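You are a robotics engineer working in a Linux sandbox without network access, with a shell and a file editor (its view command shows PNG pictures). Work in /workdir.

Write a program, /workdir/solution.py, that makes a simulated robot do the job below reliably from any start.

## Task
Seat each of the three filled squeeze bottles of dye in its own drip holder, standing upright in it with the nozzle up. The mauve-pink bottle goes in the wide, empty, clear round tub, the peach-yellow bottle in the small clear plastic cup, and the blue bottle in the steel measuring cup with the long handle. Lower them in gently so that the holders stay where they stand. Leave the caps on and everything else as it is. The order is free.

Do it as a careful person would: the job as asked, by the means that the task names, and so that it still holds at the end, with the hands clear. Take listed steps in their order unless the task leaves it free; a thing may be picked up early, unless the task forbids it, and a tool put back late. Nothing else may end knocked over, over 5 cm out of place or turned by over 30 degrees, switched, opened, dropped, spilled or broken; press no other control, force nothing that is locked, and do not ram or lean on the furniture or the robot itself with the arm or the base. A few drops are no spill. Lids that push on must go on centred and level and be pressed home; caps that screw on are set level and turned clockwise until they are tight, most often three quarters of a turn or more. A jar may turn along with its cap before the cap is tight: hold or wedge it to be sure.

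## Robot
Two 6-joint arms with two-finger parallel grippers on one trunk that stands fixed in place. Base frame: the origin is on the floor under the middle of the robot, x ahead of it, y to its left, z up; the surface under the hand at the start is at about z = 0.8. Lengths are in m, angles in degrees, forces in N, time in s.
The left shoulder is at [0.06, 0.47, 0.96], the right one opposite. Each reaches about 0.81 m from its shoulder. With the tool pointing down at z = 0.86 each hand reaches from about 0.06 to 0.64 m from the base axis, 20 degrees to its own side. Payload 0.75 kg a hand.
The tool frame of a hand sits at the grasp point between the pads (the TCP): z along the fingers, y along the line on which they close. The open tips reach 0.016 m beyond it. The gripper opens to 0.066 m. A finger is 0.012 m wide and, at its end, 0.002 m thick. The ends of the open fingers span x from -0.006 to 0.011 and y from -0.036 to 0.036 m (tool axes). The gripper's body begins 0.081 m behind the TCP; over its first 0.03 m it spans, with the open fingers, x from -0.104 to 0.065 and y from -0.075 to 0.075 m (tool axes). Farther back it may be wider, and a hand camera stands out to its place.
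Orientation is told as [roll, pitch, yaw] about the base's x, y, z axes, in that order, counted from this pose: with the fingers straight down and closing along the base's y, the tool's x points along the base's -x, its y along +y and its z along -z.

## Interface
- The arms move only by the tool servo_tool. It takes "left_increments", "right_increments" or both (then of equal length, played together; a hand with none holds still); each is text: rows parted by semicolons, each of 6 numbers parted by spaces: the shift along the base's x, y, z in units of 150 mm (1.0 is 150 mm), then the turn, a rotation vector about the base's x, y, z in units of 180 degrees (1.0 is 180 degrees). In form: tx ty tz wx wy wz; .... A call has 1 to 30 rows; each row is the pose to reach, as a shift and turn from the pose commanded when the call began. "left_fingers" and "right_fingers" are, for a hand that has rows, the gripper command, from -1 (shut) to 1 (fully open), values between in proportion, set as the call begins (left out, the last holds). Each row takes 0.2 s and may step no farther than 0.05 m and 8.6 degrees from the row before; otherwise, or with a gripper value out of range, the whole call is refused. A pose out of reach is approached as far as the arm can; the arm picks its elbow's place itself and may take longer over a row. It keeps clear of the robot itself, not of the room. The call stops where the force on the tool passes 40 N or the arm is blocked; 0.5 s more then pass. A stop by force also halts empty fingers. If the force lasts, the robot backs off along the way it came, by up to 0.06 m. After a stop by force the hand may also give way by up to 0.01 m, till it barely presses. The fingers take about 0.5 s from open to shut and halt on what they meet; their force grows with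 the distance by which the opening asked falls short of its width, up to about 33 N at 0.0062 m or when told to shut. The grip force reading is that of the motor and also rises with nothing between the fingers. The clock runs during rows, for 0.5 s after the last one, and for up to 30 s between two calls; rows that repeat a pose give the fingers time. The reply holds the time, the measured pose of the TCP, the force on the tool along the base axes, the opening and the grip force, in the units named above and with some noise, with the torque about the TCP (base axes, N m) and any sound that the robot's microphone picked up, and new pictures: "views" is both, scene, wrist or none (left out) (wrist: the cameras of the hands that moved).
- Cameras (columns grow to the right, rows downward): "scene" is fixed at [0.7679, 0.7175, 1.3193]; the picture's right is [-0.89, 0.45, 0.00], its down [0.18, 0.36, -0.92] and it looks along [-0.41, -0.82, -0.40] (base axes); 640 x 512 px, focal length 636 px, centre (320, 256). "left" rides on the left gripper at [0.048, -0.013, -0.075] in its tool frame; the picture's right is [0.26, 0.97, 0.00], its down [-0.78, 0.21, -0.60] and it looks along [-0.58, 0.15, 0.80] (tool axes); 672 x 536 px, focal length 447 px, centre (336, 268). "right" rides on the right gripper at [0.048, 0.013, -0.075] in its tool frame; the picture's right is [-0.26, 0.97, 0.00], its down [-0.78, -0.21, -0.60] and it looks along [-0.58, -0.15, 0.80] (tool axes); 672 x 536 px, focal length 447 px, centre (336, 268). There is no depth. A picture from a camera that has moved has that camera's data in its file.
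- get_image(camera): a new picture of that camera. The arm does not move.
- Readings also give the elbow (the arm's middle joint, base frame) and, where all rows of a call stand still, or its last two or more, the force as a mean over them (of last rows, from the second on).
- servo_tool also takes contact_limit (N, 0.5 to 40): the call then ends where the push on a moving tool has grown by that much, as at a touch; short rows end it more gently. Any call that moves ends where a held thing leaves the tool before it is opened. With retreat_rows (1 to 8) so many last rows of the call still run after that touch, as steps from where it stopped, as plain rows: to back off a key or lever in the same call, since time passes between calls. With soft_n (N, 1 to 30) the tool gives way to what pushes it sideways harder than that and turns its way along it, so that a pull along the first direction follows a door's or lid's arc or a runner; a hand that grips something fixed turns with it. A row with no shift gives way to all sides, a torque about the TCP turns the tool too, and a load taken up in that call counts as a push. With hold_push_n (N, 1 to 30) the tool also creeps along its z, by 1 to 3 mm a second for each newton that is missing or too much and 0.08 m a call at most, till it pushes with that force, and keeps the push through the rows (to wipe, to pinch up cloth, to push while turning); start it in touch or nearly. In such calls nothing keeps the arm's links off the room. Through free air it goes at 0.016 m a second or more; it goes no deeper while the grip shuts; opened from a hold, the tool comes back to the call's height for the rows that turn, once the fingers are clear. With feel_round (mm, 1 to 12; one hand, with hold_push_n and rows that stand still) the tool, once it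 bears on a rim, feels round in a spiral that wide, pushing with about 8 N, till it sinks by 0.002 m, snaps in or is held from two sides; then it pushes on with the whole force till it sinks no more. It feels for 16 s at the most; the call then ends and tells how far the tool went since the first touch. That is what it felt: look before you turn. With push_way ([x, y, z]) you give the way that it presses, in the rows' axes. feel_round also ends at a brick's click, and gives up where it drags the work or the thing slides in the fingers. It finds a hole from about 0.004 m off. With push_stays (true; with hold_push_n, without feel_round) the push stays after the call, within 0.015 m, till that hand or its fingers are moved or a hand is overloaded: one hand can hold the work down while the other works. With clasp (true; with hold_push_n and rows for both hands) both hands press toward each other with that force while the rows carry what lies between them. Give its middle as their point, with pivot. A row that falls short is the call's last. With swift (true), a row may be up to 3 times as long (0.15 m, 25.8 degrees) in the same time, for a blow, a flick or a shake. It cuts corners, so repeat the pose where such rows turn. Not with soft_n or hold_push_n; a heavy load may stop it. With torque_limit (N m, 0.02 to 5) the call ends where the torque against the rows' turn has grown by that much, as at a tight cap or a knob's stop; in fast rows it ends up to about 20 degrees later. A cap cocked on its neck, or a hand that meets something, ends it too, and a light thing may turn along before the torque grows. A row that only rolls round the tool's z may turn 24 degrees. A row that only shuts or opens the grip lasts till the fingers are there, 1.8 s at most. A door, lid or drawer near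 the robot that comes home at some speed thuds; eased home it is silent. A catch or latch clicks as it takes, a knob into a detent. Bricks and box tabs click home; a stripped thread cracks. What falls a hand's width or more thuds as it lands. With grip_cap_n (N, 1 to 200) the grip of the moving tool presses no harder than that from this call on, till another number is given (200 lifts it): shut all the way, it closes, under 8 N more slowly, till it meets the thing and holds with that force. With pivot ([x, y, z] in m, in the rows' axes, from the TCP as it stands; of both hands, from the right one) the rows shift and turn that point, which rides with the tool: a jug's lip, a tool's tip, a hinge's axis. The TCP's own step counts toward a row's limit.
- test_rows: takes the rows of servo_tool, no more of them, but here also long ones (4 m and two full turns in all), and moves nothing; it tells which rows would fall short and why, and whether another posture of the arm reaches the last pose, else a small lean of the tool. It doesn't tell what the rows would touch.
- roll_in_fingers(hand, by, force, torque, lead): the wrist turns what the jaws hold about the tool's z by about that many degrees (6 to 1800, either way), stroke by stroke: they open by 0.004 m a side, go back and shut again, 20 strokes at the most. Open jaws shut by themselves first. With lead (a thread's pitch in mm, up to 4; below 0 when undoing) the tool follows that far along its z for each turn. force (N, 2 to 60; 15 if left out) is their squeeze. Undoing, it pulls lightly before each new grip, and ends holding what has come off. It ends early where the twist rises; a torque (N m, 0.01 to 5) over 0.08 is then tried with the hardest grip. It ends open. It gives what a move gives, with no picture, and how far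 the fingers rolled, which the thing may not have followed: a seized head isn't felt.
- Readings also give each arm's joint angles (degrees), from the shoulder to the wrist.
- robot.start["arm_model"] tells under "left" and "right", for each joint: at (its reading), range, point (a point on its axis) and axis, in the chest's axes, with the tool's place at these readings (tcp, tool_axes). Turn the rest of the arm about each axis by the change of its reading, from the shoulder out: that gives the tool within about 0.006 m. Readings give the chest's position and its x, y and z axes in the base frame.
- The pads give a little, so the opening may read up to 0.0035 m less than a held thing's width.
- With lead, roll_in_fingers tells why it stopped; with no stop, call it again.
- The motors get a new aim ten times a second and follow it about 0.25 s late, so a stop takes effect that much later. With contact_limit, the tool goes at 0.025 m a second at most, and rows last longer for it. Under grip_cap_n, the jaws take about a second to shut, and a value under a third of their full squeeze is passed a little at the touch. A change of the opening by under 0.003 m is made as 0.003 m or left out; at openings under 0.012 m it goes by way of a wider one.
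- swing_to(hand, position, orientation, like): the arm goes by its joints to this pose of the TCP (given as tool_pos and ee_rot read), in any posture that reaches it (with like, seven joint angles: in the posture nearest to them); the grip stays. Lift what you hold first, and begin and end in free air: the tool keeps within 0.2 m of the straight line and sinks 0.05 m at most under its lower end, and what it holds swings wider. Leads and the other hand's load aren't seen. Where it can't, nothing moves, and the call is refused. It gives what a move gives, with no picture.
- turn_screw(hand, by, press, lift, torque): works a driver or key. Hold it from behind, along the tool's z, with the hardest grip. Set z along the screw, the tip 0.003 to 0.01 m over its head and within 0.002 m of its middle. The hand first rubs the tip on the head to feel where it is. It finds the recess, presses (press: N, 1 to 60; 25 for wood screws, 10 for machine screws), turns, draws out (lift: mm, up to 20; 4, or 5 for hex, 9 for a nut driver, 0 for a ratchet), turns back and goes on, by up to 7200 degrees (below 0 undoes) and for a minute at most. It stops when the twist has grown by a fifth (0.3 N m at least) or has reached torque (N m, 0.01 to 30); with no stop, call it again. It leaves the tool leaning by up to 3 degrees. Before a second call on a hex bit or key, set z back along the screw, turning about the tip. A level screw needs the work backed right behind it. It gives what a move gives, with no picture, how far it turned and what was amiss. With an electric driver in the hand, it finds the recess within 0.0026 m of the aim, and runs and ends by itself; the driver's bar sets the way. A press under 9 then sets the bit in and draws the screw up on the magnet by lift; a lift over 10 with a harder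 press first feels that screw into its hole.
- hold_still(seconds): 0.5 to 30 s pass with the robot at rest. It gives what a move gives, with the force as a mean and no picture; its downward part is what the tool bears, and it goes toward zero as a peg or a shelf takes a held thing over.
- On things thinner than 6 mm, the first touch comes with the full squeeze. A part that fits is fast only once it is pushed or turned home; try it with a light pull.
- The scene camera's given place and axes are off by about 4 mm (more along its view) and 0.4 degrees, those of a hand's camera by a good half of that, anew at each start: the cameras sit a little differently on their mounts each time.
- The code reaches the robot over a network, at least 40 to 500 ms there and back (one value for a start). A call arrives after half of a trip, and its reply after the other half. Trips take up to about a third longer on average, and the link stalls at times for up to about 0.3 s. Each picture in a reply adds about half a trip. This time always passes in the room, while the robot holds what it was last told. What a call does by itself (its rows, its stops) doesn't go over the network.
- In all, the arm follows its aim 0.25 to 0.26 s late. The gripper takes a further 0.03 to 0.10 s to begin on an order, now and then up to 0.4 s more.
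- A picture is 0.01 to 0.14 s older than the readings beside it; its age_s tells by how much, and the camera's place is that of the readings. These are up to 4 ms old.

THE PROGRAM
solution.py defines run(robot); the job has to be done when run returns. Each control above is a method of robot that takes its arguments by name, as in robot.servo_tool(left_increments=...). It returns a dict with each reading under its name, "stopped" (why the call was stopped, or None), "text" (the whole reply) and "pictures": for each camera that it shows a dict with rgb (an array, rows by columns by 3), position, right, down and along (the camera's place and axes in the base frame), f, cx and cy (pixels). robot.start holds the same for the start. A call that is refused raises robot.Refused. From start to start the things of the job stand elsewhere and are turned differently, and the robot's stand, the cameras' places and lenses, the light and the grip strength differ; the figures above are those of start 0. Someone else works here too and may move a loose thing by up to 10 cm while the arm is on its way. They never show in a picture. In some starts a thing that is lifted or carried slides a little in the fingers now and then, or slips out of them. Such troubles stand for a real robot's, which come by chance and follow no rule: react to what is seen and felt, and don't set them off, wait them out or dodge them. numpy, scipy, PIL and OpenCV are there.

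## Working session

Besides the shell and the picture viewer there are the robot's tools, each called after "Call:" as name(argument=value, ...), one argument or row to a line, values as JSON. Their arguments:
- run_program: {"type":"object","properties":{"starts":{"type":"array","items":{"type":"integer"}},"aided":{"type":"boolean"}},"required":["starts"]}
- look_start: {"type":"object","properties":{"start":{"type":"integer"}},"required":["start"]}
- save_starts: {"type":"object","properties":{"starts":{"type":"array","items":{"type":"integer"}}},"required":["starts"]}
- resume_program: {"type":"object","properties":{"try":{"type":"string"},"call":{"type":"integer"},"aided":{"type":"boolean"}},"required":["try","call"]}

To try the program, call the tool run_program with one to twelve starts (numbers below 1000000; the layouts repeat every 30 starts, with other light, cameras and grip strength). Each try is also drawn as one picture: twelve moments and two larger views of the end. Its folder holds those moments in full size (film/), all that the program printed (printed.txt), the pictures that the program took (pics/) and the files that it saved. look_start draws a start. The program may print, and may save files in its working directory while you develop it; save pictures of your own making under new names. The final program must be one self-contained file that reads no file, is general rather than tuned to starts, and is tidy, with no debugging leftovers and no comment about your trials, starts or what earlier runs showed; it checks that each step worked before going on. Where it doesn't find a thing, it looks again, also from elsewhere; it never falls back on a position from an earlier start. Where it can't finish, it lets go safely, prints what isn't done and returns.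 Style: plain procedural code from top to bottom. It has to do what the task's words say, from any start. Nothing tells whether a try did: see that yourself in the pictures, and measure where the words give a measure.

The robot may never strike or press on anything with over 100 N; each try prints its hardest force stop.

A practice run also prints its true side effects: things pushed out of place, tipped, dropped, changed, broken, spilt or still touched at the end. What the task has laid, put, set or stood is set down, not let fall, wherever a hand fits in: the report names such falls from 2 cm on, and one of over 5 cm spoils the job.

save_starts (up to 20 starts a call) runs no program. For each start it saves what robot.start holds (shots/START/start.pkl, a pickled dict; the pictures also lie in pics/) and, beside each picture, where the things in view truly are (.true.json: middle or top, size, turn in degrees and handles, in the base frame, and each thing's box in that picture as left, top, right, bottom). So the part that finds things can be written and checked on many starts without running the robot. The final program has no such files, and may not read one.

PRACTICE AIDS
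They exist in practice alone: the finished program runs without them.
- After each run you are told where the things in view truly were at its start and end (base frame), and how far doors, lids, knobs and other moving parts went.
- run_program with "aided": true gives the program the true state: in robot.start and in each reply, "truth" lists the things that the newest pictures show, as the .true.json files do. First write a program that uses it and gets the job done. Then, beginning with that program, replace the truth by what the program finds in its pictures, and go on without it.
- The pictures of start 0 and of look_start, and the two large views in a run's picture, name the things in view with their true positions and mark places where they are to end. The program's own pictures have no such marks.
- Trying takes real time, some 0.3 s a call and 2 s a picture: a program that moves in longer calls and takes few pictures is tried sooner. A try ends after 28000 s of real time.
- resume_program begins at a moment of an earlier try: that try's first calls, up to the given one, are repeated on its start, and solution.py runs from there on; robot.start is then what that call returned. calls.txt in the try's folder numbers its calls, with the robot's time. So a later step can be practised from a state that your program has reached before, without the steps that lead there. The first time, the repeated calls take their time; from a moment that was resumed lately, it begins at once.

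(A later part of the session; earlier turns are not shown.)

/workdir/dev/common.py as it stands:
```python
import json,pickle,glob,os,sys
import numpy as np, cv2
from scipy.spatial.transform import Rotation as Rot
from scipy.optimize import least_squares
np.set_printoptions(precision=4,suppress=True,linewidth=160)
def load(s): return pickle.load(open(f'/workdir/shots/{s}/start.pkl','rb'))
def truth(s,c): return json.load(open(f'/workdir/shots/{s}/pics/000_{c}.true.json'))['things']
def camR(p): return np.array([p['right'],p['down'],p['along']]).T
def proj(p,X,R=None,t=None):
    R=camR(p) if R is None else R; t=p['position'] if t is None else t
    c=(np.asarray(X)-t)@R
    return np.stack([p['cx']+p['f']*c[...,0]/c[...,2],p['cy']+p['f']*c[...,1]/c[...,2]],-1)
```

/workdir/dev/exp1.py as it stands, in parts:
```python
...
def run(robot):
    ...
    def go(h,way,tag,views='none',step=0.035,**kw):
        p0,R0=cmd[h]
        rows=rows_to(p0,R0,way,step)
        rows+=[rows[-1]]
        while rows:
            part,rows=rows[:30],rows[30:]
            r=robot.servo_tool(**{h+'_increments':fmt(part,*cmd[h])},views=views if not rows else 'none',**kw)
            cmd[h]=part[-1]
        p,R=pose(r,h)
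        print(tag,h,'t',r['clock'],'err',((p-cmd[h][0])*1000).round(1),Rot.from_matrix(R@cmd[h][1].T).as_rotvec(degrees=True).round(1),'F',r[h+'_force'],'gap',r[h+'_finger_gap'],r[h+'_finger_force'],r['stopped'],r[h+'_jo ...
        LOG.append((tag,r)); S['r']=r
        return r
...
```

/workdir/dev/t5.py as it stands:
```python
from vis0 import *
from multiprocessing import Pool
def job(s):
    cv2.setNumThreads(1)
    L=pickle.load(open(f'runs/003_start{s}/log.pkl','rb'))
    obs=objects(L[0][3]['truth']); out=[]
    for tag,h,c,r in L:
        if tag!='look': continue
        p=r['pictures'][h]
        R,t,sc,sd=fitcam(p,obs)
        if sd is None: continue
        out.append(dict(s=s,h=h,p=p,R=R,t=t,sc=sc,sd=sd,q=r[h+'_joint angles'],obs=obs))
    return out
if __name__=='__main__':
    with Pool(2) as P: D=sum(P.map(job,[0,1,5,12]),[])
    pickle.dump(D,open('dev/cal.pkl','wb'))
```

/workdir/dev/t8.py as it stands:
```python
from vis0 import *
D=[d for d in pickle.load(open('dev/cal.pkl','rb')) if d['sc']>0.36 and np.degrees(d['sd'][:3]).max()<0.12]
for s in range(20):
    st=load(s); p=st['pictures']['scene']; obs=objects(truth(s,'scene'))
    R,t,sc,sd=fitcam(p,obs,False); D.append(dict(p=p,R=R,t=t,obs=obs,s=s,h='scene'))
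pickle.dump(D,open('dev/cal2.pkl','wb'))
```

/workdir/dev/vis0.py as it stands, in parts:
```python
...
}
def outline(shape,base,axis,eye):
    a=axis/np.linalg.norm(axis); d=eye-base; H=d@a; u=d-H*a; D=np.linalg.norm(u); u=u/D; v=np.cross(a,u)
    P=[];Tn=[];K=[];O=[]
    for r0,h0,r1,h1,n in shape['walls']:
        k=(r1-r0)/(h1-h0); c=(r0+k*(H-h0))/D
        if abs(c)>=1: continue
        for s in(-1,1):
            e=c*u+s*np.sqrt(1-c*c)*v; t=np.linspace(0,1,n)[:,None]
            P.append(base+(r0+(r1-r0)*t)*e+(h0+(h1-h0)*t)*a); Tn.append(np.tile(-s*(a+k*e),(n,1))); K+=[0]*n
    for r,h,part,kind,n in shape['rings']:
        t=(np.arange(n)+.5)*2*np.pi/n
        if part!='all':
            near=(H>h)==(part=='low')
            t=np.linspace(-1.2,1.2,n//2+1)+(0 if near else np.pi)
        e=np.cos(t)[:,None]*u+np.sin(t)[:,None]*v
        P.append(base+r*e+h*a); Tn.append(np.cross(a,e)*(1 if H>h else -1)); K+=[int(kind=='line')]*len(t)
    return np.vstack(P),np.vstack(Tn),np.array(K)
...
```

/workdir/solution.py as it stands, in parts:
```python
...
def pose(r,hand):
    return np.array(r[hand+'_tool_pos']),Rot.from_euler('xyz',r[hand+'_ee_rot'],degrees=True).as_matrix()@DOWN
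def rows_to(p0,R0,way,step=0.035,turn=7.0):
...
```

View /workdir/view/a.png

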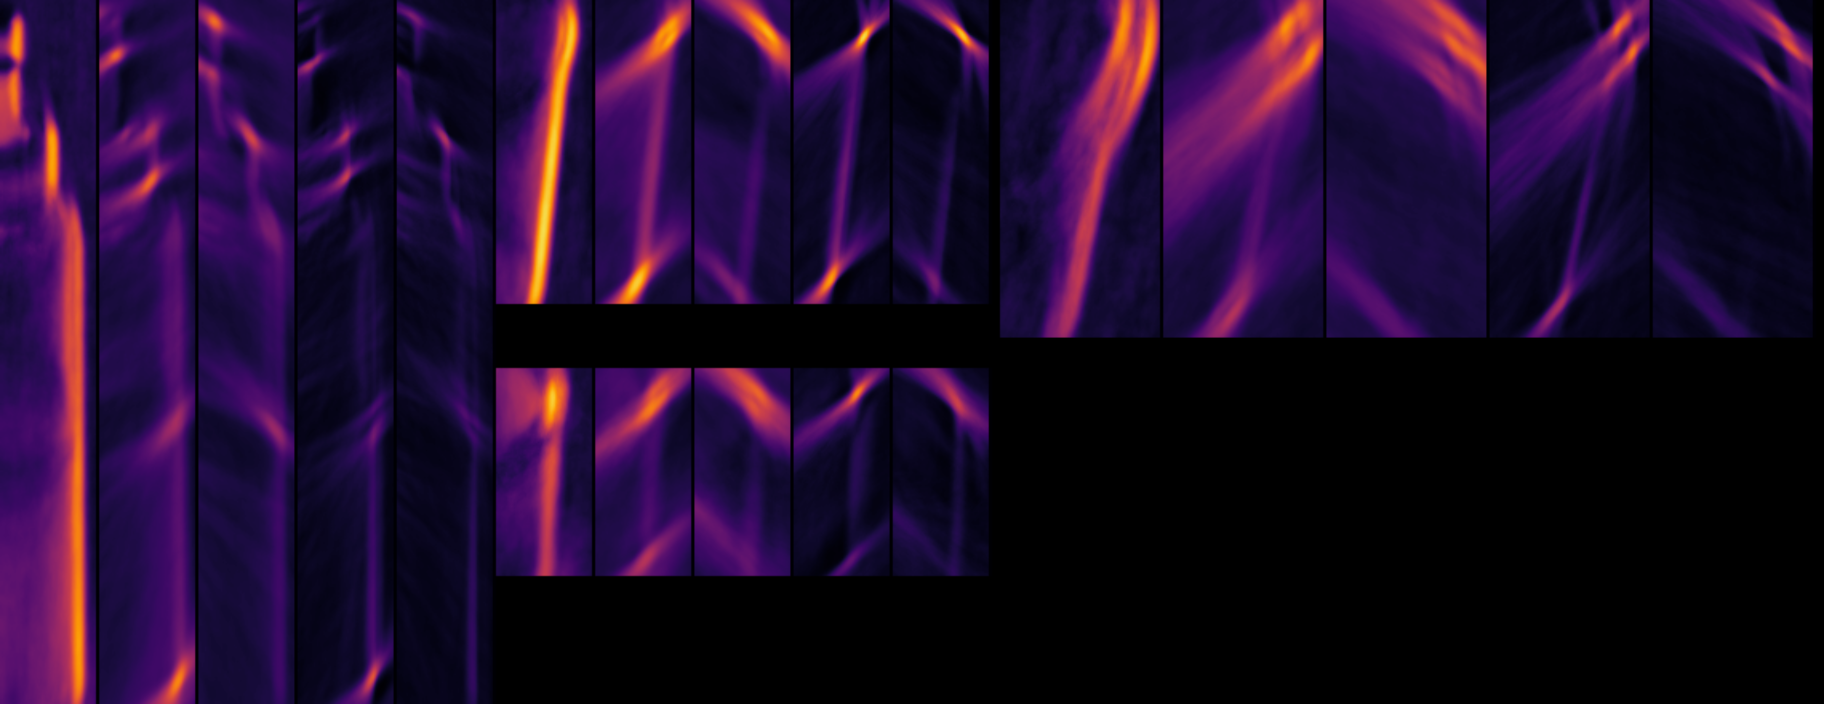

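```bash
cd /workdir; python3 - <<'E'
import re
s=open('dev/vis0.py').read()
a=s.index("SH={"); b=s.index("def outline")
s=s[:a]+'''SH={
'bottle':dict(walls=[(0.0243,0.006,0.0243,0.138,14),(0.016,0.160,0.016,0.171,2),(0.005,0.199,0.005,0.207,2)],rings=[(0.0243,0.0025,'low','edge',12),(0.005,0.2088,'high','edge',6),(0.0158,0.158,'low','edge',6)]),
'cup':dict(walls=[(0.028,0.004,0.0355,0.070,7)],rings=[(0.0365,0.079,'all','line',32),(0.0278,0.0015,'low','edge',16)]),
'steel':dict(walls=[(0.0357,0.004,0.037,0.04,5)],rings=[(0.039,0.051,'all','line',32),(0.0358,0.001,'low','edge',16)]),
'tub':dict(walls=[(0.057,0.004,0.068,0.058,7)],rings=[(0.0745,0.092,'all','line',32),(0.079,0.0845,'all','line',32),(0.0565,0.002,'low','edge',24)]),
}
'''+s[b:]
s=s.replace('0.0433','0.042')
open('dev/vis0.py','w').write(s)
E
export OMP_NUM_THREADS=1 OPENBLAS_NUM_THREADS=1; python3 dev/t5.py; python3 dev/t7.py | head -15;  python3 dev/t8.py; python3 dev/t9.py | sed 's/[(]\([0-9.]*\)[)]/\1/g' | cut -c1-420
```

```text
103
raw [2.9326 2.152  1.9567 4.185  5.5206 2.5446]
mount rms [0.85 1.21 0.7  2.7  2.78 1.9 ] mad [0.62 0.62 0.42 1.84 2.8  1.22]
joints rms [0.29 0.31 0.25 2.42 2.62 2.  ] mad [0.24 0.19 0.21 2.05 2.11 1.38]
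joints+mount rms [0.16 0.25 0.21 1.63 1.55 1.55] mad [0.16 0.19 0.17 1.58 1.38 1.04]
joints+mount+sag rms [0.17 0.24 0.21 1.64 1.54 1.48] mad [0.18 0.18 0.17 1.65 1.32 1.15]
(0, 'left') [ 0.2  0.4 -1.6 -0.3  0.9 -2.   0.1 -0.2 -2. ] [-1.6 -0.1  1.1]
(0, 'right') [-1.2  0.  -1.5  3.5  1.8 -0.5 -0.3 -0.4 -0.5] [-2.4 -9.7  2.9]
(1, 'left') [-0.5  0.2 -0.8  1.2 -1.3  1.6 -0.1 -0.1  1.6] [ 3.4 -4.1 -0.8]
(1, 'right') [ 0.7 -0.1 -1.4 -2.4  0.5  0.4  0.  -0.1  0.4] [-0.3  0.5  4.3]
(5, 'left') [-0.1  0.1 -1.   0.6 -0.4 -0.1 -0.  -0.1 -0.1] [-1.3 -2.7  1.5]
(5, 'right') [-1.2 -0.7 -1.   2.4  0.6  0.3  0.  -0.4  0.3] [-0.6 -0.3  6.5]
(12, 'left') [-1.   1.4 -1.7  4.6  3.9  0.8 -0.1 -0.1  0.8] [-6.3  3.1 -5.7]
(12, 'right') [-1.8 -0.2 -1.9  5.4  1.7  0.3 -0.7 -0.1  0.3] [ 2.1 -7.7  2.5]
[ 0.     -0.0005  0.1986  0.7304  0.249   0.8817]
bottle 170
 wall [(215, 10.0, 0.09), (211, 5.5, 0.21), (207, 5.0, 0.54), (203, 5.0, 0.57), (199, 5.0, 0.58), (195, 5.5, 0.24), (191, 4.0, 0.52), (187, 4.0, 0.53), (183, 4.5, 0.5), (179, 4.5, 0.41), (175, 16.0, 0.52), (171, 16.0, 0.59), (167, 16.5, 0.58), (163, 16.0, 0.59), (159, 16.0, 0.55), (155, 15.5, 0.45), (151, 18.5, 0.32), (147, 23.0, 0.42), (143, 23.5, 0.43), (139, 24.0, 0.45), (135, 24.0, 0.46), (131, 24.0, 0.47), (127,
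  edge near (r24.5 h3.0 0.56) (r4.5 h198.0 0.54) (r15.5 h158.5 0.53) (r15.0 h173.5 0.39) (r23.5 h83.5 0.35) (r8.0 h173.5 0.30) (r0.0 h211.5 0.28)
  edge far (r4.5 h209.0 0.52) (r16.5 h172.5 0.44) (r3.5 h192.5 0.38) (r0.0 h194.5 0.35) (r24.5 h80.5 0.32) (r21.5 h143.5 0.25)
  line near (r23.0 h3.5 0.48) (r15.0 h160.0 0.43) (r3.0 h194.5 0.42) (r15.0 h173.0 0.39) (r23.5 h79.5 0.26)
  line far (r15.0 h172.0 0.38) (r4.5 h210.5 0.29) (r0.0 h193.0 0.26)
cup 70
 wall [(90, 38.0, 0.38), (86, 38.0, 0.56), (82, 38.5, 0.64), (78, 38.0, 0.66), (74, 37.5, 0.66), (70, 36.5, 0.63), (66, 35.5, 0.63), (62, 34.5, 0.63), (58, 34.0, 0.63), (54, 33.5, 0.64), (50, 33.0, 0.65), (46, 33.0, 0.67), (42, 32.5, 0.67), (38, 32.0, 0.67), (34, 31.5, 0.67), (30, 31.0, 0.67), (26, 30.5, 0.68), (22, 30.0, 0.68), (18, 29.5, 0.69), (14, 29.5, 0.69), (10, 29.0, 0.68), (6, 28.5, 0.66), (2, 28.0, 0.64), (
  edge near (r28.0 h2.0 0.66) (r38.5 h78.5 0.62) (r38.5 h82.0 0.60) (r35.5 h79.5 0.58) (r31.5 h24.5 0.29) (r33.0 h38.5 0.29) (r32.0 h30.5 0.29) (r33.5 h46.5 0.28)
  edge far (r38.0 h80.0 0.62) (r29.0 h-2.0 0.27)
  line near (r37.0 h79.0 0.69) (r26.5 h3.0 0.59)
  line far (r37.0 h79.0 0.65)
steel 85
 wall [(60, 38.0, 0.37), (56, 38.0, 0.51), (52, 37.5, 0.64), (48, 37.5, 0.64), (44, 37.0, 0.56), (40, 35.5, 0.35), (36, 38.5, 0.38), (32, 37.5, 0.43), (28, 36.5, 0.44), (24, 37.0, 0.43), (20, 36.5, 0.42), (16, 36.5, 0.41), (12, 36.0, 0.39), (8, 36.0, 0.37), (4, 35.5, 0.37), (0, 35.5, 0.37), (-4, 35.0, 0.37)]
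  edge near (r37.5 h47.5 0.53) (r35.5 h-0.0 0.36)
  edge far (r39.0 h53.0 0.48) (r38.5 h47.5 0.45)
  line near (r39.5 h52.0 0.58)
  line far (r39.5 h51.0 0.41)
tub 71
 wall [(100, 74.0, 0.52), (96, 73.5, 0.58), (92, 82.0, 0.59), (88, 81.5, 0.63), (84, 80.5, 0.64), (80, 80.0, 0.63), (76, 78.5, 0.61), (72, 77.0, 0.56), (68, 76.0, 0.5), (64, 74.5, 0.44), (60, 72.5, 0.4), (56, 68.0, 0.43), (52, 67.0, 0.46), (48, 66.0, 0.46), (44, 65.0, 0.44), (40, 64.5, 0.45), (36, 63.5, 0.45), (32, 62.5, 0.44), (28, 61.5, 0.44), (24, 61.0, 0.42), (20, 60.5, 0.42), (16, 60.0, 0.43), (12, 59.0, 0.44), 
  edge near (r80.5 h83.0 0.62) (r73.0 h92.5 0.62) (r78.0 h97.5 0.52) (r57.0 h2.5 0.40) (r57.0 h72.0 0.29) (r43.5 h58.0 0.25)
  edge far (r82.0 h80.5 0.53) (r76.0 h85.0 0.52) (r76.5 h92.5 0.51) (r71.5 h77.5 0.37) (r73.0 h72.0 0.35) (r77.5 h69.5 0.31) (r64.5 h95.0 0.31) (r76.5 h73.5 0.31)
  line near (r79.5 h84.0 0.63) (r74.5 h91.5 0.61) (r72.0 h75.5 0.43) (r56.5 h4.5 0.40) (r82.5 h100.0 0.27)
  line far (r78.5 h85.0 0.52) (r75.0 h92.0 0.49) (r71.0 h76.0 0.43)
```

```bash
cd /workdir; python3 - <<'E'
import sys; sys.path.insert(0,'dev')
from common import *
for c in ['left','right']:
    A=[]
    for s in range(20):
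        g=load(s)['pictures'][c]['rgb'].astype(np.float32).mean(2); A.append(g<np.minimum(75,np.percentile(g,45)))
    cv2.imwrite(f'view/m_{c}.png',(np.mean(A,0)*255).astype(np.uint8))
cv2.imwrite('view/a.png',np.hstack([cv2.imread('view/m_left.png'),cv2.imread('view/m_right.png')[:,::-1]]))
def ray(s,u,v,z):
    p=load(s)['pictures']['scene']; d=camR(p)@[(u-p['cx'])/p['f'],(v-p['cy'])/p['f'],1]; return p['position'],d/np.linalg.norm(d)
def tri(R):
    A=sum(np.eye(3)-np.outer(d,d) for o,d in R); b=sum((np.eye(3)-np.outer(d,d))@o for o,d in R); return np.linalg.solve(A,b)
k=640/638
print('post',tri([ray(1,556*k,234*k,0),ray(2,(717-638)*k,231*k,0),ray(5,(760-638)*k,(766-509)*k,0),ray(8,(1199-638)*k,(1292-1018)*k,0)]))
print('jug cap',tri([ray(3,(1842-1276)*k,180*k,0),ray(6,(1857-1276)*k,(731-509)*k,0)]))
E
```

```text
post [-0.2164 -0.0031  0.8336]
jug cap [0.8452 0.1511 1.0501]
```

View /workdir/view/a.png

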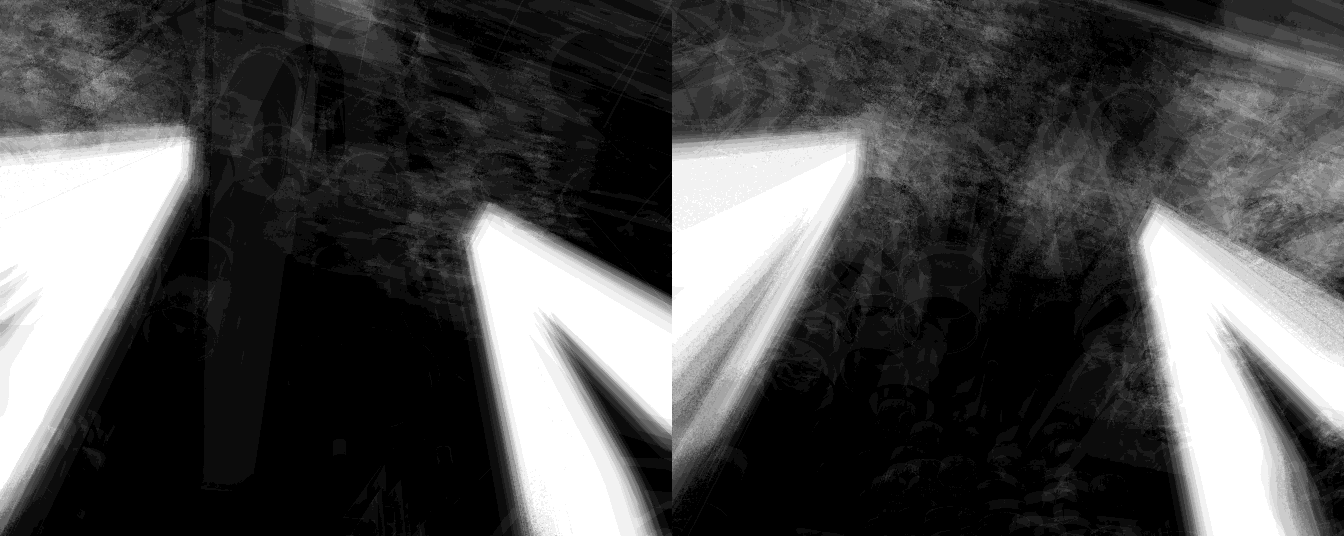

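```bash
mkdir -p /workdir/src; cd /workdir; cat > src/p1.py <<'E'
"""Seat three squeeze bottles of dye upright in their drip holders.

Bottles and holders are found by matching their outlines in the pictures.  One
Kalman filter holds their places together with the errors of the cameras and of
the arms' joints, so that every picture also calibrates the robot.  Each bottle
is gripped by its upper body, carried over its holder and lowered in steps while
the free hand's camera and the scene camera watch.

Lengths are in metres and angles in radians.  A pose is a pair (position, axes);
a twist is a small turn and shift (three numbers each) of a pose.
"""
from itertools import permutations
from types import SimpleNamespace as Record

import cv2
import numpy as np
from scipy.ndimage import maximum_filter
from scipy.spatial.transform import Rotation

DEG = np.pi / 180
UP = np.array([0.0, 0.0, 1.0])
TABLE = 0.8
HOLDER_OF = {"mauve bottle": "tub", "yellow bottle": "clear cup", "blue bottle": "steel cup"}
OTHER = {"left": "right", "right": "left"}


# ---------------------------------------------------------------- the arms

SHOULDER = {"left": np.array([0.06, 0.47, 0.96]), "right": np.array([0.06, -0.47, 0.96])}
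JOINT_SIGNS = {"left": np.array([-1, 1, 1, -1, 1, -1]), "right": np.ones(6)}
UPPER_ARM, FOREARM, HAND = 0.3059, 0.300, 0.1998
CRANK = 11.31 * DEG  # the upper arm leans this much at a shoulder reading of zero


def turn(vector):
    """Rotation matrices of rotation vectors."""
    return Rotation.from_rotvec(vector).as_matrix()


def turn_of(matrix):
    """Rotation vectors of rotation matrices."""
    return Rotation.from_matrix(matrix).as_rotvec()


def about_y(angle):
    return turn(np.multiply.outer(angle, [0.0, 1.0, 0.0]))


def about_z(angle):
    return turn(np.multiply.outer(angle, UP))


def skew(v):
    return np.array([[0, -v[2], v[1]], [v[2], 0, -v[0]], [-v[1], v[0], 0]])


def unit(v):
    return v / np.maximum(np.linalg.norm(v, axis=-1, keepdims=True), 1e-12)


def heading_of(v):
    return np.arctan2(v[..., 1], v[..., 0])


def tool_axes(heading, pitch):
    """Axes of a hand that points along `heading`, `pitch` below level, its jaws level."""
    return about_z(heading) @ about_y(pitch + np.pi / 2)


def solve_arm(hand, pos, axes):
    """Joint angles, elbow and wrist for tool poses; poses out of reach give a straight arm."""
    wrist = pos - HAND * axes[..., 2]
    span = wrist - SHOULDER[hand]
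    cosine = ((span ** 2).sum(-1) - UPPER_ARM ** 2 - FOREARM ** 2) / (2 * UPPER_ARM * FOREARM)
    bend = np.arccos(np.clip(cosine, -1, 1))
    waist = heading_of(span)
    lean = (np.arctan2(np.hypot(span[..., 0], span[..., 1]), span[..., 2])
            - np.arctan2(FOREARM * np.sin(bend), UPPER_ARM + FOREARM * np.cos(bend)))
    forearm = about_z(waist) @ about_y(lean + bend)
    rest = np.swapaxes(forearm, -1, -2) @ axes
    joints = np.stack([waist, lean - CRANK, bend + CRANK,
                       np.arctan2(rest[..., 1, 2], rest[..., 0, 2]),
                       np.arccos(np.clip(rest[..., 2, 2], -1, 1)),
                       np.arctan2(rest[..., 2, 1], -rest[..., 2, 0])], -1)
    return joints, wrist - FOREARM * forearm[..., 2], wrist


def arm_error_map(hand, pose):
    """Twist of the tool for each of an arm's errors: six joint offsets and the tool's own twist."""
    pos, axes = pose
    joints, elbow, wrist = solve_arm(hand, pos, axes)
    forearm = about_z(joints[0]) @ about_y(joints[1] + joints[2])
    hinge = forearm[:, 1]
    wrist_hinge = (forearm @ about_z(joints[3]))[:, 1]
    spins = np.array([UP, hinge, hinge, forearm[:, 2], wrist_hinge, axes[:, 2]])
    pivots = np.array([SHOULDER[hand], SHOULDER[hand], elbow, wrist, wrist, wrist])
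    by_joints = np.vstack([spins.T, np.cross(spins, pos - pivots).T])
    return np.hstack([by_joints, np.kron(np.eye(2), axes)])


def arm_balls(hand, pos, axes, gap=0.066):
    """Centres and radii of balls that cover the fingers, the gripper and the arm."""
    half = gap / 2
    parts = [(x, side * (half + y), z, r) for side in (-1, 1) for x, y, z, r in (
        (0.002, 0.002, 0.010, 0.007), (0.002, 0.005, -0.005, 0.009), (0.0, 0.009, -0.025, 0.013),
        (0.0, 0.014, -0.048, 0.018), (0.0, 0.018, -0.072, 0.022))]
    parts += [(x, y, -0.103, 0.024) for x in (-0.02, 0.02) for y in (-0.053, -0.018, 0.018, 0.053)]
    parts += [(0.050, 0.013 if hand == "right" else -0.013, -0.085, 0.018),
              (-0.085, 0.0, -0.112, 0.032), (-0.05, 0.0, -0.135, 0.03),
              (0.0, 0.0, -0.14, 0.042), (0.0, 0.0, -0.18, 0.04)]
    parts = np.array(parts)
    _, elbow, wrist = solve_arm(hand, pos, axes)
    share = np.linspace(0, 1, 7)[:, None]
    wrist, elbow = wrist[..., None, :], elbow[..., None, :]
    centres = np.concatenate([pos[..., None, :] + parts[:, :3] @ np.swapaxes(axes, -1, -2),
                              wrist + share * (elbow - wrist),
                              elbow + share[1:5] * (SHOULDER[hand] - elbow)], -2)
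    return centres, np.r_[parts[:, 3], np.full(11, 0.038)]


# ---------------------------------------------------------------- the filter
#
# A belief is a pair (mean, covariance) of all unknown errors.  A body is a
# nominal pose plus the linear map from some of those errors to its twist.

SCENE_DOUBT = np.r_[np.full(3, 0.45 * DEG), np.full(3, 0.005)]
ARM_BIAS = np.r_[0, 0, -1.0 * DEG, np.zeros(9)]
ARM_DOUBT = np.r_[np.array([1.1, 0.8, 1.0, 3.0, 2.0, 2.2, 0.3, 0.3, 0.3]) * DEG, np.full(3, 0.004)]
PLAY_DOUBT = np.r_[np.full(3, 0.3 * DEG), np.full(3, 0.002)]
STANDING_DOUBT = np.array([0.6 * DEG, 0.6 * DEG, 0, 0.008, 0.008, 0.0007])


def extend(belief, doubt, start=0.0, parent=None, share=0.0):
    """Add unknowns, optionally as a share of older ones; returns the belief and their slots."""
    mean, cov = belief
    old, new = len(mean), len(doubt)
    link = np.zeros((new, old))
    if parent is not None:
        link[np.arange(new), parent] = share
    across = link @ cov
    cov = np.block([[cov, across.T], [across, across @ link.T + np.diag(np.square(doubt))]])
    return (np.r_[mean, link @ mean + start], cov), np.arange(old, old + new)


def free_body(belief, pose, doubt):
    """Add a body whose twist is an unknown of its own."""
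    belief, slots = extend(belief, doubt)
    return belief, Record(pos=pose[0], axes=pose[1], slots=slots, map=np.eye(6))


def shift_pivot(offset):
    """Matrix that restates a twist for a point `offset` away."""
    return np.block([[np.eye(3), np.zeros((3, 3))], [-skew(offset), np.eye(3)]])


def riding_on(body, pos, axes):
    """A body at another nominal pose that shares the errors of `body`."""
    return Record(pos=pos, axes=axes, slots=body.slots, map=shift_pivot(pos - body.pos) @ body.map)


def pose_of(body, mean):
    twist = body.map @ mean[body.slots]
    return body.pos + twist[3:], turn(twist[:3]) @ body.axes


def relative_map(thing, camera, mean):
    """Map from all unknowns to the twist of a thing as the camera sees it."""
    result = np.zeros((6, len(mean)))
    offset = pose_of(thing, mean)[0] - pose_of(camera, mean)[0]
    result[:, thing.slots] += thing.map
    result[:, camera.slots] -= shift_pivot(offset) @ camera.map
    return result


E
cat > src/p2.py <<'E'
# ---------------------------------------------------------------- outlines in pictures

EDGE, LINE, RED = 0, 1, 2  # what an outline point shows
WALL, RING, UNDERSIDE, TOPSIDE, SPOT = range(5)  # how it lies on the thing
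CHANCE = 0.25  # a response that speaks neither for a match nor against it


def wall(r0, h0, r1, h1, count):
    slope = (r1 - r0) / (h1 - h0)
    return [(WALL, EDGE, r0 + slope * (h - h0), h, slope, side, 1)
            for h in np.linspace(h0, h1, count) for side in (-1, 1)]


def ring(radius, height, count):
    return [(RING, LINE, radius, height, 0, a, 1) for a in np.arange(count) * 2 * np.pi / count]


def arc(lie, radius, height, count):
    return [(lie, EDGE, radius, height, 0, a, 1) for a in np.linspace(-1.15, 1.15, count)]


def red_spot(height, weight):
    return [(SPOT, RED, 0, height, 0, 0, weight)]


def shape(radius, height, points):
    """A thing that is round about its axis, with the points of its outline."""
    lie, shows, r, h, slope, angle, weight = np.array(points, np.float32).T
    return Record(radius=radius, height=height, lie=lie, shows=shows, r=r, h=h,
                  slope=slope, angle=angle, weight=weight / np.abs(weight).sum())


BOTTLE = shape(0.0245, 0.209,
               wall(0.0243, 0.008, 0.0242, 0.137, 14) + arc(UNDERSIDE, 0.0243, 0.0027, 9)
               + wall(0.0161, 0.161, 0.0161, 0.170, 3) + arc(UNDERSIDE, 0.0158, 0.1583, 3)
               + arc(TOPSIDE, 0.0162, 0.1723, 2) + wall(0.0045, 0.182, 0.0039, 0.191, 2)
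               + wall(0.005, 0.2, 0.005, 0.206, 2) + arc(TOPSIDE, 0.0048, 0.2089, 3)
               + red_spot(0.203, 8))
SHAPES = {
    "clear cup": shape(0.038, 0.080, wall(0.0282, 0.006, 0.0352, 0.068, 7) + ring(0.0368, 0.079, 30)
                       + arc(UNDERSIDE, 0.0279, 0.0018, 9)),
    "steel cup": shape(0.040, 0.052, wall(0.0357, 0.006, 0.0368, 0.038, 5) + ring(0.0393, 0.0513, 30)
                       + arc(UNDERSIDE, 0.0357, 0.0006, 9)),
    "tub": shape(0.081, 0.092, wall(0.0574, 0.006, 0.0678, 0.056, 6) + ring(0.0747, 0.0918, 24)
                 + ring(0.079, 0.0845, 25) + arc(UNDERSIDE, 0.0567, 0.002, 9)
                 + red_spot(0.02, -5) + red_spot(0.04, -5) + red_spot(0.06, -5)),
}

# What the open fingers cover in the left hand's picture; the right one is its mirror image.
FINGER_SHADES = [[(0, 124), (202, 119), (205, 188), (22, 536), (0, 536)],
                 [(490, 194), (672, 287), (672, 536), (514, 536), (459, 238)]]
OPEN_VIEW = 9.0


def shape_of(name):
    return SHAPES.get(name, BOTTLE)


def finger_shade(camera, size):
    """Depth picture that is zero where a hand's own fingers are."""
    depth = np.full(size, OPEN_VIEW, np.float32)
    if camera != "scene":
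        cv2.fillPoly(depth, [np.array(corners) for corners in FINGER_SHADES], 0.0)
    return np.ascontiguousarray(depth[:, ::-1]) if camera == "right" else depth


def features(rgb):
    """Sharp and blurred maps of gradient products, curvature and redness."""
    image = cv2.GaussianBlur(rgb.astype(np.float32), (0, 0), 0.8)
    gx, gy = cv2.Sobel(image, -1, 1, 0) / 8, cv2.Sobel(image, -1, 0, 1) / 8
    redness = (image[..., 0] - image[..., 1:].max(2)) / (image[..., 0] + 10)
    redness = np.clip((redness - 0.3) / 0.2, 0, 1)
    sharp = np.dstack([(gx * gx).mean(2), (gx * gy).mean(2), (gy * gy).mean(2), redness])
    grey = cv2.GaussianBlur(image.mean(2), (0, 0), 0.75)
    curvature = np.dstack([cv2.Sobel(grey, -1, i, 2 - i) / -4 for i in (2, 1, 0)])
    blurred = cv2.GaussianBlur(sharp, (0, 0), 2.5) * 2
    return Record(sharp=sharp, curvature=curvature, blurred=blurred)


def sample(image, pixels, mode=cv2.INTER_LINEAR):
    """Values of a picture at a table (rows x columns x 2) of places; zero outside it."""
    return cv2.remap(image, (pixels - 0.5).astype(np.float32), None, mode)


def to_pixels(view, points):
    return view.focal * points[..., :2] / np.maximum(points[..., 2:], 1e-3) + view.centre


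def outline(view, eye, form, feet, spines):
    """Points (camera axes), pixels and picture normals of a shape at many places."""
    feet = ((feet - eye[0]) @ eye[1]).astype(np.float32)
    spines = (spines @ eye[1]).astype(np.float32)
    eye_height = -(feet * spines).sum(1, keepdims=True)
    toward = -feet - eye_height * spines
    eye_distance = np.linalg.norm(toward, axis=1, keepdims=True) + 1e-6
    toward /= eye_distance
    frame = np.stack([toward, np.cross(spines, toward), spines], 1)

    on_wall = form.lie == WALL
    grazing = (form.r + form.slope * (eye_height - form.h)) / eye_distance
    far_side = np.where(eye_height > form.h, form.lie == TOPSIDE, form.lie == UNDERSIDE)
    cos = np.where(on_wall, np.minimum(grazing, 0.95), np.cos(form.angle) * (1 - 2 * far_side.astype(np.float32)))
    sin = np.where(on_wall, form.angle * np.sqrt(1 - np.minimum(cos * cos, 1)), np.sin(form.angle))
    exists = np.where(on_wall, grazing < 0.95, (form.lie != UNDERSIDE) | far_side | (cos > grazing))

    points = feet[:, None] + np.stack([form.r * cos, form.r * sin, form.h + 0 * cos], -1) @ frame
    tangents = np.stack([np.where(on_wall, form.slope * cos, -sin), np.where(on_wall, form.slope * sin, cos),
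                         on_wall + 0 * cos], -1) @ frame
    along = tangents[..., :2] * points[..., 2:] - points[..., :2] * tangents[..., 2:]
    normals = along[..., ::-1] * (np.float32([1, -1]) / (np.hypot(along[..., :1], along[..., 1:]) + 1e-9))
    return points, to_pixels(view, points), normals, exists


def in_sight(depth, points, pixels):
    return (points[..., 2] > 0.03) & (sample(depth, pixels, cv2.INTER_NEAREST) > points[..., 2])


def contrast(view, pixels, normals, shows, blurred=False):
    """How strongly the picture shows an edge or a bright line across each normal, and its redness."""
    nx, ny = normals[..., 0], normals[..., 1]
    xx, xy, yy = nx * nx, 2 * nx * ny, ny * ny
    t = sample(view.maps.blurred if blurred else view.maps.sharp, pixels)
    across = np.maximum(t[..., 0] * xx + t[..., 1] * xy + t[..., 2] * yy, 0)
    strength = np.sqrt(across) - np.sqrt(np.maximum(t[..., 0] + t[..., 2] - across, 0))
    if not blurred and (shows == LINE).any():
        c = sample(view.maps.curvature, pixels)
        across = c[..., 0] * xx + c[..., 1] * xy + c[..., 2] * yy
        strength = np.where(shows == LINE, 2 * (across - np.abs(c[..., 0] + c[..., 2] - across)), strength)
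    return np.maximum(strength, 0), np.minimum(t[..., 3], 1)


def evidence(view, eye, depth, form, feet, spines, blurred=False):
    """For many places of a shape: how far the picture speaks for it, and the share that is in sight."""
    points, pixels, normals, exists = outline(view, eye, form, feet, spines)
    seen = exists & in_sight(depth, points, pixels)
    strength, redness = contrast(view, pixels, normals, form.shows, blurred)
    response = np.where(form.shows == RED, redness, strength / (strength + 3))
    neutral = np.where(form.weight > 0, CHANCE + 0.1 * blurred, 0)
    return ((response - neutral) * seen) @ form.weight, seen @ np.maximum(form.weight, 0)


def thing_balls(name, pose):
    """Balls that fill a thing, if it hides what lies behind it."""
    if shape_of(name) is BOTTLE:
        heights = np.r_[np.arange(0.015, 0.14, 0.012), 0.165]
        radii = np.r_[np.full(len(heights) - 1, 0.025), 0.018]
    elif name == "steel cup":
        heights, radii = np.array([0.02]), np.array([0.035])
    else:
        heights, radii = np.zeros(0), np.zeros(0)
    return pose[0] + heights[:, None] * pose[1][:, 2], radii


def shade(view, eye, balls):
    """Depth picture of whatever may hide a thing from a view."""
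    depth = np.full(view.fingers.shape, OPEN_VIEW, np.float32)
    centres = (np.vstack([b[0] for b in balls]) - eye[0]) @ eye[1]
    radii = np.concatenate([b[1] for b in balls])
    pixels = to_pixels(view, centres)
    for i in np.argsort(-centres[:, 2]):
        if centres[i, 2] > radii[i] and np.abs(pixels[i]).max() < 3000:
            size = int(view.focal * radii[i] / centres[i, 2] + 2)
            cv2.circle(depth, (int(pixels[i, 0]), int(pixels[i, 1])), size, float(centres[i, 2]), -1)
    return np.minimum(depth, view.fingers)


def shade_for(world, mean, view, name):
    """The shade cast by the arms and by all known things but the one named."""
    things = [thing_balls(n, pose_of(body, mean)) for n, body in world.things.items() if n != name]
    return shade(view, pose_of(view.body, mean), view.arms + things)


# ---------------------------------------------------------------- fitting and finding

MATCH = 0.08  # least evidence per share in sight that counts as a match


def model_doubt(foot, eye):
    """Covariance of the part of a thing's twist that a picture cannot pin down."""
    sight = 0.005 * (foot - eye[0])
    doubt = np.diag(np.r_[np.full(3, 0.25 * DEG), np.full(3, 0.0003)] ** 2)
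    doubt[3:, 3:] += np.outer(sight, sight)
    return doubt


def best_twist(world, view, eye, depth, form, pose, spread):
    """Search the likely twists of a thing, coarsely and then finely, for the best outline."""
    root = np.linalg.cholesky(spread)
    foot, spine = pose[0], pose[1][:, 2]

    def rate(draws, blurred):
        twists = draws @ root.T
        spines = unit(spine + np.cross(twists[:, :3], spine))
        value = evidence(view, eye, depth, form, foot + twists[:, 3:], spines, blurred)[0]
        return value - 0.002 * (draws ** 2).sum(1)

    blur = view.focal * np.sqrt(np.trace(spread[3:, 3:]) / 3) / np.linalg.norm(foot - eye[0])
    draws = world.random.normal(size=(int(np.clip(25 * blur ** 2, 200, 6000)), 6)) * 1.15
    draws[0] = 0
    values, step = rate(draws, blur > 5), 0.5
    while step * blur > 0.4:
        draws = draws[np.argsort(-values)[:20]]
        draws = np.vstack([draws, np.repeat(draws, 15, 0) + step * world.random.normal(size=(300, 6))])
        values, step = rate(draws, step * blur > 3.5), step * 0.65
    return root @ draws[values.argmax()]


def edge_pull(view, eye, depth, form, foot, spine, reach):
    """Normal equations for the twist that moves an outline onto the nearest edges."""
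    points, pixels, normals, exists = (a[0] for a in outline(view, eye, form, foot[None], spine[None]))
    steps = np.arange(-reach, reach + 0.01, 0.25)
    probes = pixels[:, None] + steps[:, None] * normals[:, None]
    strength = contrast(view, probes, normals[:, None], form.shows[:, None])[0]
    peak = (strength * np.exp(-0.7 * (steps / reach) ** 2)).argmax(1)
    height, shift = strength.max(1), steps[peak]
    usable = (exists & in_sight(depth, points[None], pixels[None])[0] & (form.shows != RED)
              & (np.abs(shift) < reach) & (height > 1))
    weight = usable * height / (height + 3) / (0.8 + shift ** 2)
    rate = np.c_[normals, -(normals * points[:, :2]).sum(1) / points[:, 2]] * view.focal / points[:, 2:]
    rate = rate @ eye[1].T
    rows = np.c_[np.cross(points @ eye[1].T + eye[0] - foot, rate), rate]
    return rows.T @ (rows * weight[:, None]), rows.T @ (weight * shift)


def fit_view(world, belief, view, name, body):
    """Match a thing in one view; returns the updated belief, the evidence and the share in sight."""
    mean, cov = belief
    form, eye, pose = shape_of(name), pose_of(view.body, mean), pose_of(body, mean)
    depth = shade_for(world, mean, view, name)
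    share = evidence(view, eye, depth, form, pose[0][None], pose[1][None, :, 2])[1][0]
    if share < 0.25:
        return belief, 0.0, 0.0
    relative = relative_map(body, view.body, mean)
    linked, floor = cov @ relative.T, model_doubt(pose[0], eye)
    spread = relative @ linked + floor
    pull = np.linalg.solve(spread, best_twist(world, view, eye, depth, form, pose, spread))
    for reach in (3, 2, 2, None):
        guess, slack = mean + linked @ pull, floor @ pull
        eye, pose = pose_of(view.body, guess), pose_of(body, guess)
        foot, spine = pose[0] + slack[3:], turn(slack[:3]) @ pose[1][:, 2]
        if reach:
            stiffness, force = edge_pull(view, eye, depth, form, foot, spine, reach)
            blend = np.linalg.inv(np.eye(6) + stiffness @ spread)
            pull = blend @ (force + stiffness @ spread @ pull)
    value, share = (a[0] for a in evidence(view, eye, depth, form, foot[None], spine[None]))
    surprise = pull @ spread @ pull
    value -= 0.002 * surprise
    if share < 0.25 or value < MATCH * share or surprise > 36:
        return belief, min(value, 0.5 * MATCH * share), share
    cov = cov - linked @ blend @ stiffness @ linked.T
    return (guess, (cov + cov.T) / 2), value, share


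def fit(world, belief, views, name, body):
    """Try a thing's body against several views, those that show it best first."""
    def promise(view):
        eye, pose = pose_of(view.body, belief[0]), pose_of(body, belief[0])
        share = evidence(view, eye, view.fingers, shape_of(name), pose[0][None], pose[1][None, :, 2])[1][0]
        return share + (view.camera == "scene")

    trial = Record(belief=belief, body=body, value=0.0, share=0.0, cameras=[])
    for view in sorted(views, key=promise, reverse=True):
        before = trial.belief
        trial.belief, value, share = fit_view(world, before, view, name, body)
        trial.value, trial.share = trial.value + value, trial.share + share
        if trial.belief is not before:
            trial.cameras.append(view.camera)
    return trial


def likely_spots(world, views, name, low, high, count):
    """The places within a rectangle where the views speak most for a standing thing."""
    mean, cov = world.belief
    pitch = 0.005 if np.max(high - low) > 0.4 else 0.003
    grid = np.stack(np.meshgrid(np.arange(low[0], high[0], pitch), np.arange(low[1], high[1], pitch)), -1)
    feet = np.c_[grid.reshape(-1, 2), np.full(grid[..., 0].size, TABLE)]
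    form, total = shape_of(name), np.zeros(grid.shape[:2])
    for view in views:
        eye, depth = pose_of(view.body, mean), shade_for(world, mean, view, name)
        middles = (feet + UP * form.height / 2 - eye[0]) @ eye[1]
        off_centre = np.abs(to_pixels(view, middles) - view.centre) / view.centre
        framed = np.flatnonzero((middles[:, 2] > 0.05) & (off_centre.max(1) < 1.3))
        values = np.zeros(len(feet))
        for part in np.array_split(framed, len(framed) // 3000 + 1):
            if len(part):
                values[part] = evidence(view, eye, depth, form, feet[part], np.tile(UP, (len(part), 1)), True)[0]
        drift = riding_on(view.body, eye[0] + 0.4 * eye[1][:, 2], eye[1])
        drift = np.sqrt(np.trace((drift.map @ cov[np.ix_(drift.slots, drift.slots)] @ drift.map.T)[3:, 3:]))
        cells = 1 + 2 * int(np.ceil((0.002 if view.camera == "scene" else 0.7 * drift) / pitch))
        total += maximum_filter(values.reshape(total.shape), cells) + 0.1 * values.reshape(total.shape)
    total = total.ravel()
    for other, body in world.things.items():
        if other != name and (shape_of(other) is BOTTLE) == (form is BOTTLE):
            apart = np.linalg.norm(feet - pose_of(body, mean)[0], axis=1)
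            total[apart < form.radius + shape_of(other).radius - 0.015] = -np.inf
    spots = []
    for _ in range(count):
        best = total.argmax()
        if not spots or total[best] > 0.3 * spots[0][1]:
            spots.append((feet[best], total[best]))
        total[np.linalg.norm(feet - feet[best], axis=1) < 0.02] = -np.inf
    return [foot for foot, _ in spots]


def search(world, views, name, low, high, count=3):
    """The best fit of a standing thing within a rectangle."""
    trials = []
    for foot in likely_spots(world, views, name, low, high, count):
        belief, body = free_body(world.belief, (foot, np.eye(3)), STANDING_DOUBT)
        trials.append(fit(world, belief, views, name, body))
    return max(trials, key=lambda trial: trial.value)


def accept(world, name, trial):
    world.belief, world.things[name] = trial.belief, trial.body


def where(world, name):
    return pose_of(world.things[name], world.belief[0])


def dye_colour(world, views, name, pose):
    """Mean tint of the dye in a bottle: positive for yellow, negative for blue, near zero for mauve."""
    tints = []
    for view in views:
        eye = pose_of(view.body, world.belief[0])
        side = unit(np.cross(pose[1][:, 2], pose[0] - eye[0]))
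        points = np.array([[pose[0] + h * pose[1][:, 2] + s * side
                            for h in np.arange(0.02, 0.125, 0.01) for s in (-0.012, 0, 0.012)]])
        points = (points - eye[0]) @ eye[1]
        pixels = to_pixels(view, points)
        seen = in_sight(shade_for(world, world.belief[0], view, name), points, pixels)
        if seen.mean() > 0.4:
            colours = sample(view.rgb, pixels)[seen].astype(float)
            tints.append(np.median((colours[:, 0] - colours[:, 2]) / (colours[:, 0] + colours[:, 2] + 10)))
    return np.mean(tints) if tints else np.nan


# ---------------------------------------------------------------- readings and views

def new_world(robot):
    """Everything that the program knows and has commanded."""
    world = Record(robot=robot, things={}, hands={}, random=np.random.default_rng(0))
    picture = robot.start["pictures"]["scene"]
    world.belief, world.scene = free_body((np.zeros(0), np.zeros((0, 0))), camera_pose(picture), SCENE_DOUBT)
    for hand in SHOULDER:
        world.belief, errors = extend(world.belief, ARM_DOUBT, ARM_BIAS)
        world.hands[hand] = Record(errors=errors, play=None, joints=None, holds=None)
    take_readings(world, robot.start)
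    for hand, arm in world.hands.items():
        arm.command = arm.reading
    return world


def camera_pose(picture):
    axes = np.array([picture["right"], picture["down"], picture["along"]], float).T
    return np.array(picture["position"], float), Rotation.from_matrix(axes).as_matrix()


def take_readings(world, reply):
    for hand, arm in world.hands.items():
        turned = Rotation.from_euler("xyz", reply[hand + "_ee_rot"], degrees=True).as_matrix()
        arm.reading = np.array(reply[hand + "_tool_pos"], float), turned @ tool_axes(0.0, np.pi / 2)
        arm.gap, arm.squeeze = reply[hand + "_finger_gap"], reply[hand + "_finger_force"]


def renew_play(world, hand):
    """Let the part of an arm's error that its joint offsets do not explain drift with its travel."""
    arm = world.hands[hand]
    joints = solve_arm(hand, *arm.reading)[0]
    share = 0.0 if arm.play is None else 0.97 * np.exp(-np.linalg.norm(joints - arm.joints) / (40 * DEG))
    world.belief, arm.play = extend(world.belief, PLAY_DOUBT * np.sqrt(1 - share ** 2), 0.0, arm.play, share)
    arm.joints = joints


def hand_body(world, hand, reading=None):
    """The tool as it truly stands when the arm reads a pose (by default its present one)."""
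    arm = world.hands[hand]
    reading = reading or arm.reading
    return Record(pos=reading[0], axes=reading[1], slots=np.r_[arm.errors, arm.play],
                  map=np.hstack([arm_error_map(hand, reading), np.eye(6)]))


def hand_pose(world, hand):
    return pose_of(hand_body(world, hand), world.belief[0])


def make_views(world, pictures):
    """Views of pictures that were taken at the present readings."""
    for hand in SHOULDER:
        renew_play(world, hand)
    views = []
    for camera, picture in pictures.items():
        body = world.scene if camera == "scene" else riding_on(hand_body(world, camera), *camera_pose(picture))
        rgb = np.ascontiguousarray(picture["rgb"])
        views.append(Record(
            camera=camera, body=body, rgb=rgb, maps=features(rgb), focal=float(picture["f"]),
            centre=np.float32([picture["cx"], picture["cy"]]), fingers=finger_shade(camera, rgb.shape[:2]),
            arms=[arm_balls(h, *hand_pose(world, h), world.hands[h].gap) for h in SHOULDER if h != camera]))
    return views


E
cat > dev/exp3.py <<'E'
import pickle
def run(robot):
    LOG=[(robot.start,robot.start['pictures'])]
    w=new_world(robot)
    from_=dict((h,w.hands[h].reading) for h in SHOULDER)
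    def polar(h,az,rad,z,pitch,daz=0):
        s=(1 if h=='right' else -1); az*=DEG*s; p=SHOULDER[h]+[rad*np.cos(az),rad*np.sin(az),0]; p[2]=z
        return p,tool_axes(az+s*daz*DEG,pitch*DEG)
    def go(h,t):
        p0,R0=from_[h]; wv=turn_of(t[1]@R0.T); n=int(max(np.linalg.norm(t[0]-p0)/0.035,np.linalg.norm(wv)/(6*DEG)))+1
        rows=[np.r_[(t[0]-p0)/0.15,wv/np.pi]*k/n for k in range(1,n+1)]
        r=robot.servo_tool(**{h+'_increments':';'.join(' '.join('%.5f'%v for v in x) for x in rows)}); from_[h]=t
        if 'out of reach' in r['text'] or r['stopped']: print(r['text'])
    for h in SHOULDER: go(h,polar(h,10,0.25,1.18,80))
    for h in SHOULDER:
        for a in [(62,0.40,1.2,85,-35),(45,0.24,1.2,80,5),(18,0.25,1.18,80,0)]:
            go(h,polar(h,*a)); r=robot.hold_still(seconds=0.5)
            LOG.append((r,robot.get_image(camera=h)['pictures']))
    LOG.append((r,robot.get_image(camera='scene')['pictures']))
    pickle.dump(LOG,open('log.pkl','wb'))
E
cat src/p1.py src/p2.py dev/exp3.py > solution.py; python3 -c "
import solution as S, numpy as np, pickle
print(S.tool_axes(0.,np.pi/2).round(3))
st=pickle.load(open('shots/0/start.pkl','rb'))
w=S.new_world(S.Record(start=st))
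for h in w.hands: print(np.degrees(S.solve_arm(h,*w.hands[h].reading)[0]), st[h+'_joint angles'])
v=S.make_views(w,st['pictures'])
import time;t=time.time()
for n in ['b','clear cup','steel cup','tub']:
    r=S.search(w,v,n,np.array([.2,-.55]),np.array([.82,.55])); S.accept(w,n,r); print(S.where(w,n)[0],r.value,r.share,r.cameras,time.time()-t)
"
```

```text
[[-1.  0.  0.]
 [ 0.  1.  0.]
 [-0.  0. -1.]]
[-4.99538112e+01  6.67979511e+00  7.15405310e+01  9.52614867e-02
  1.02355278e+02 -4.98325863e+01] [49.9, 6.8, 0.0, 71.4, -0.1, 102.4, 49.8]
[6.07394972e+01 2.28191516e+01 4.63519985e+01 1.64221781e-02
 1.11411742e+02 6.05441056e+01] [60.7, 22.9, 0.0, 46.3, 0.1, 111.4, 60.5]
[ 0.32218989 -0.07086026  0.79997919] 1.207796295374628 2.0 ['scene', 'right'] 0.7148003578186035
[ 0.55309309 -0.2580776   0.8000401 ] 1.213231254807569 2.0 ['scene', 'right'] 1.2260761260986328
[ 0.6233832  -0.01937082  0.79995886] 0.8741159197771633 2.0 ['scene', 'right'] 1.653608798980713
[0.56904577 0.23409804 0.80000009] 0.8759494320825812 1.5294118 ['scene', 'left'] 2.4807305335998535
```

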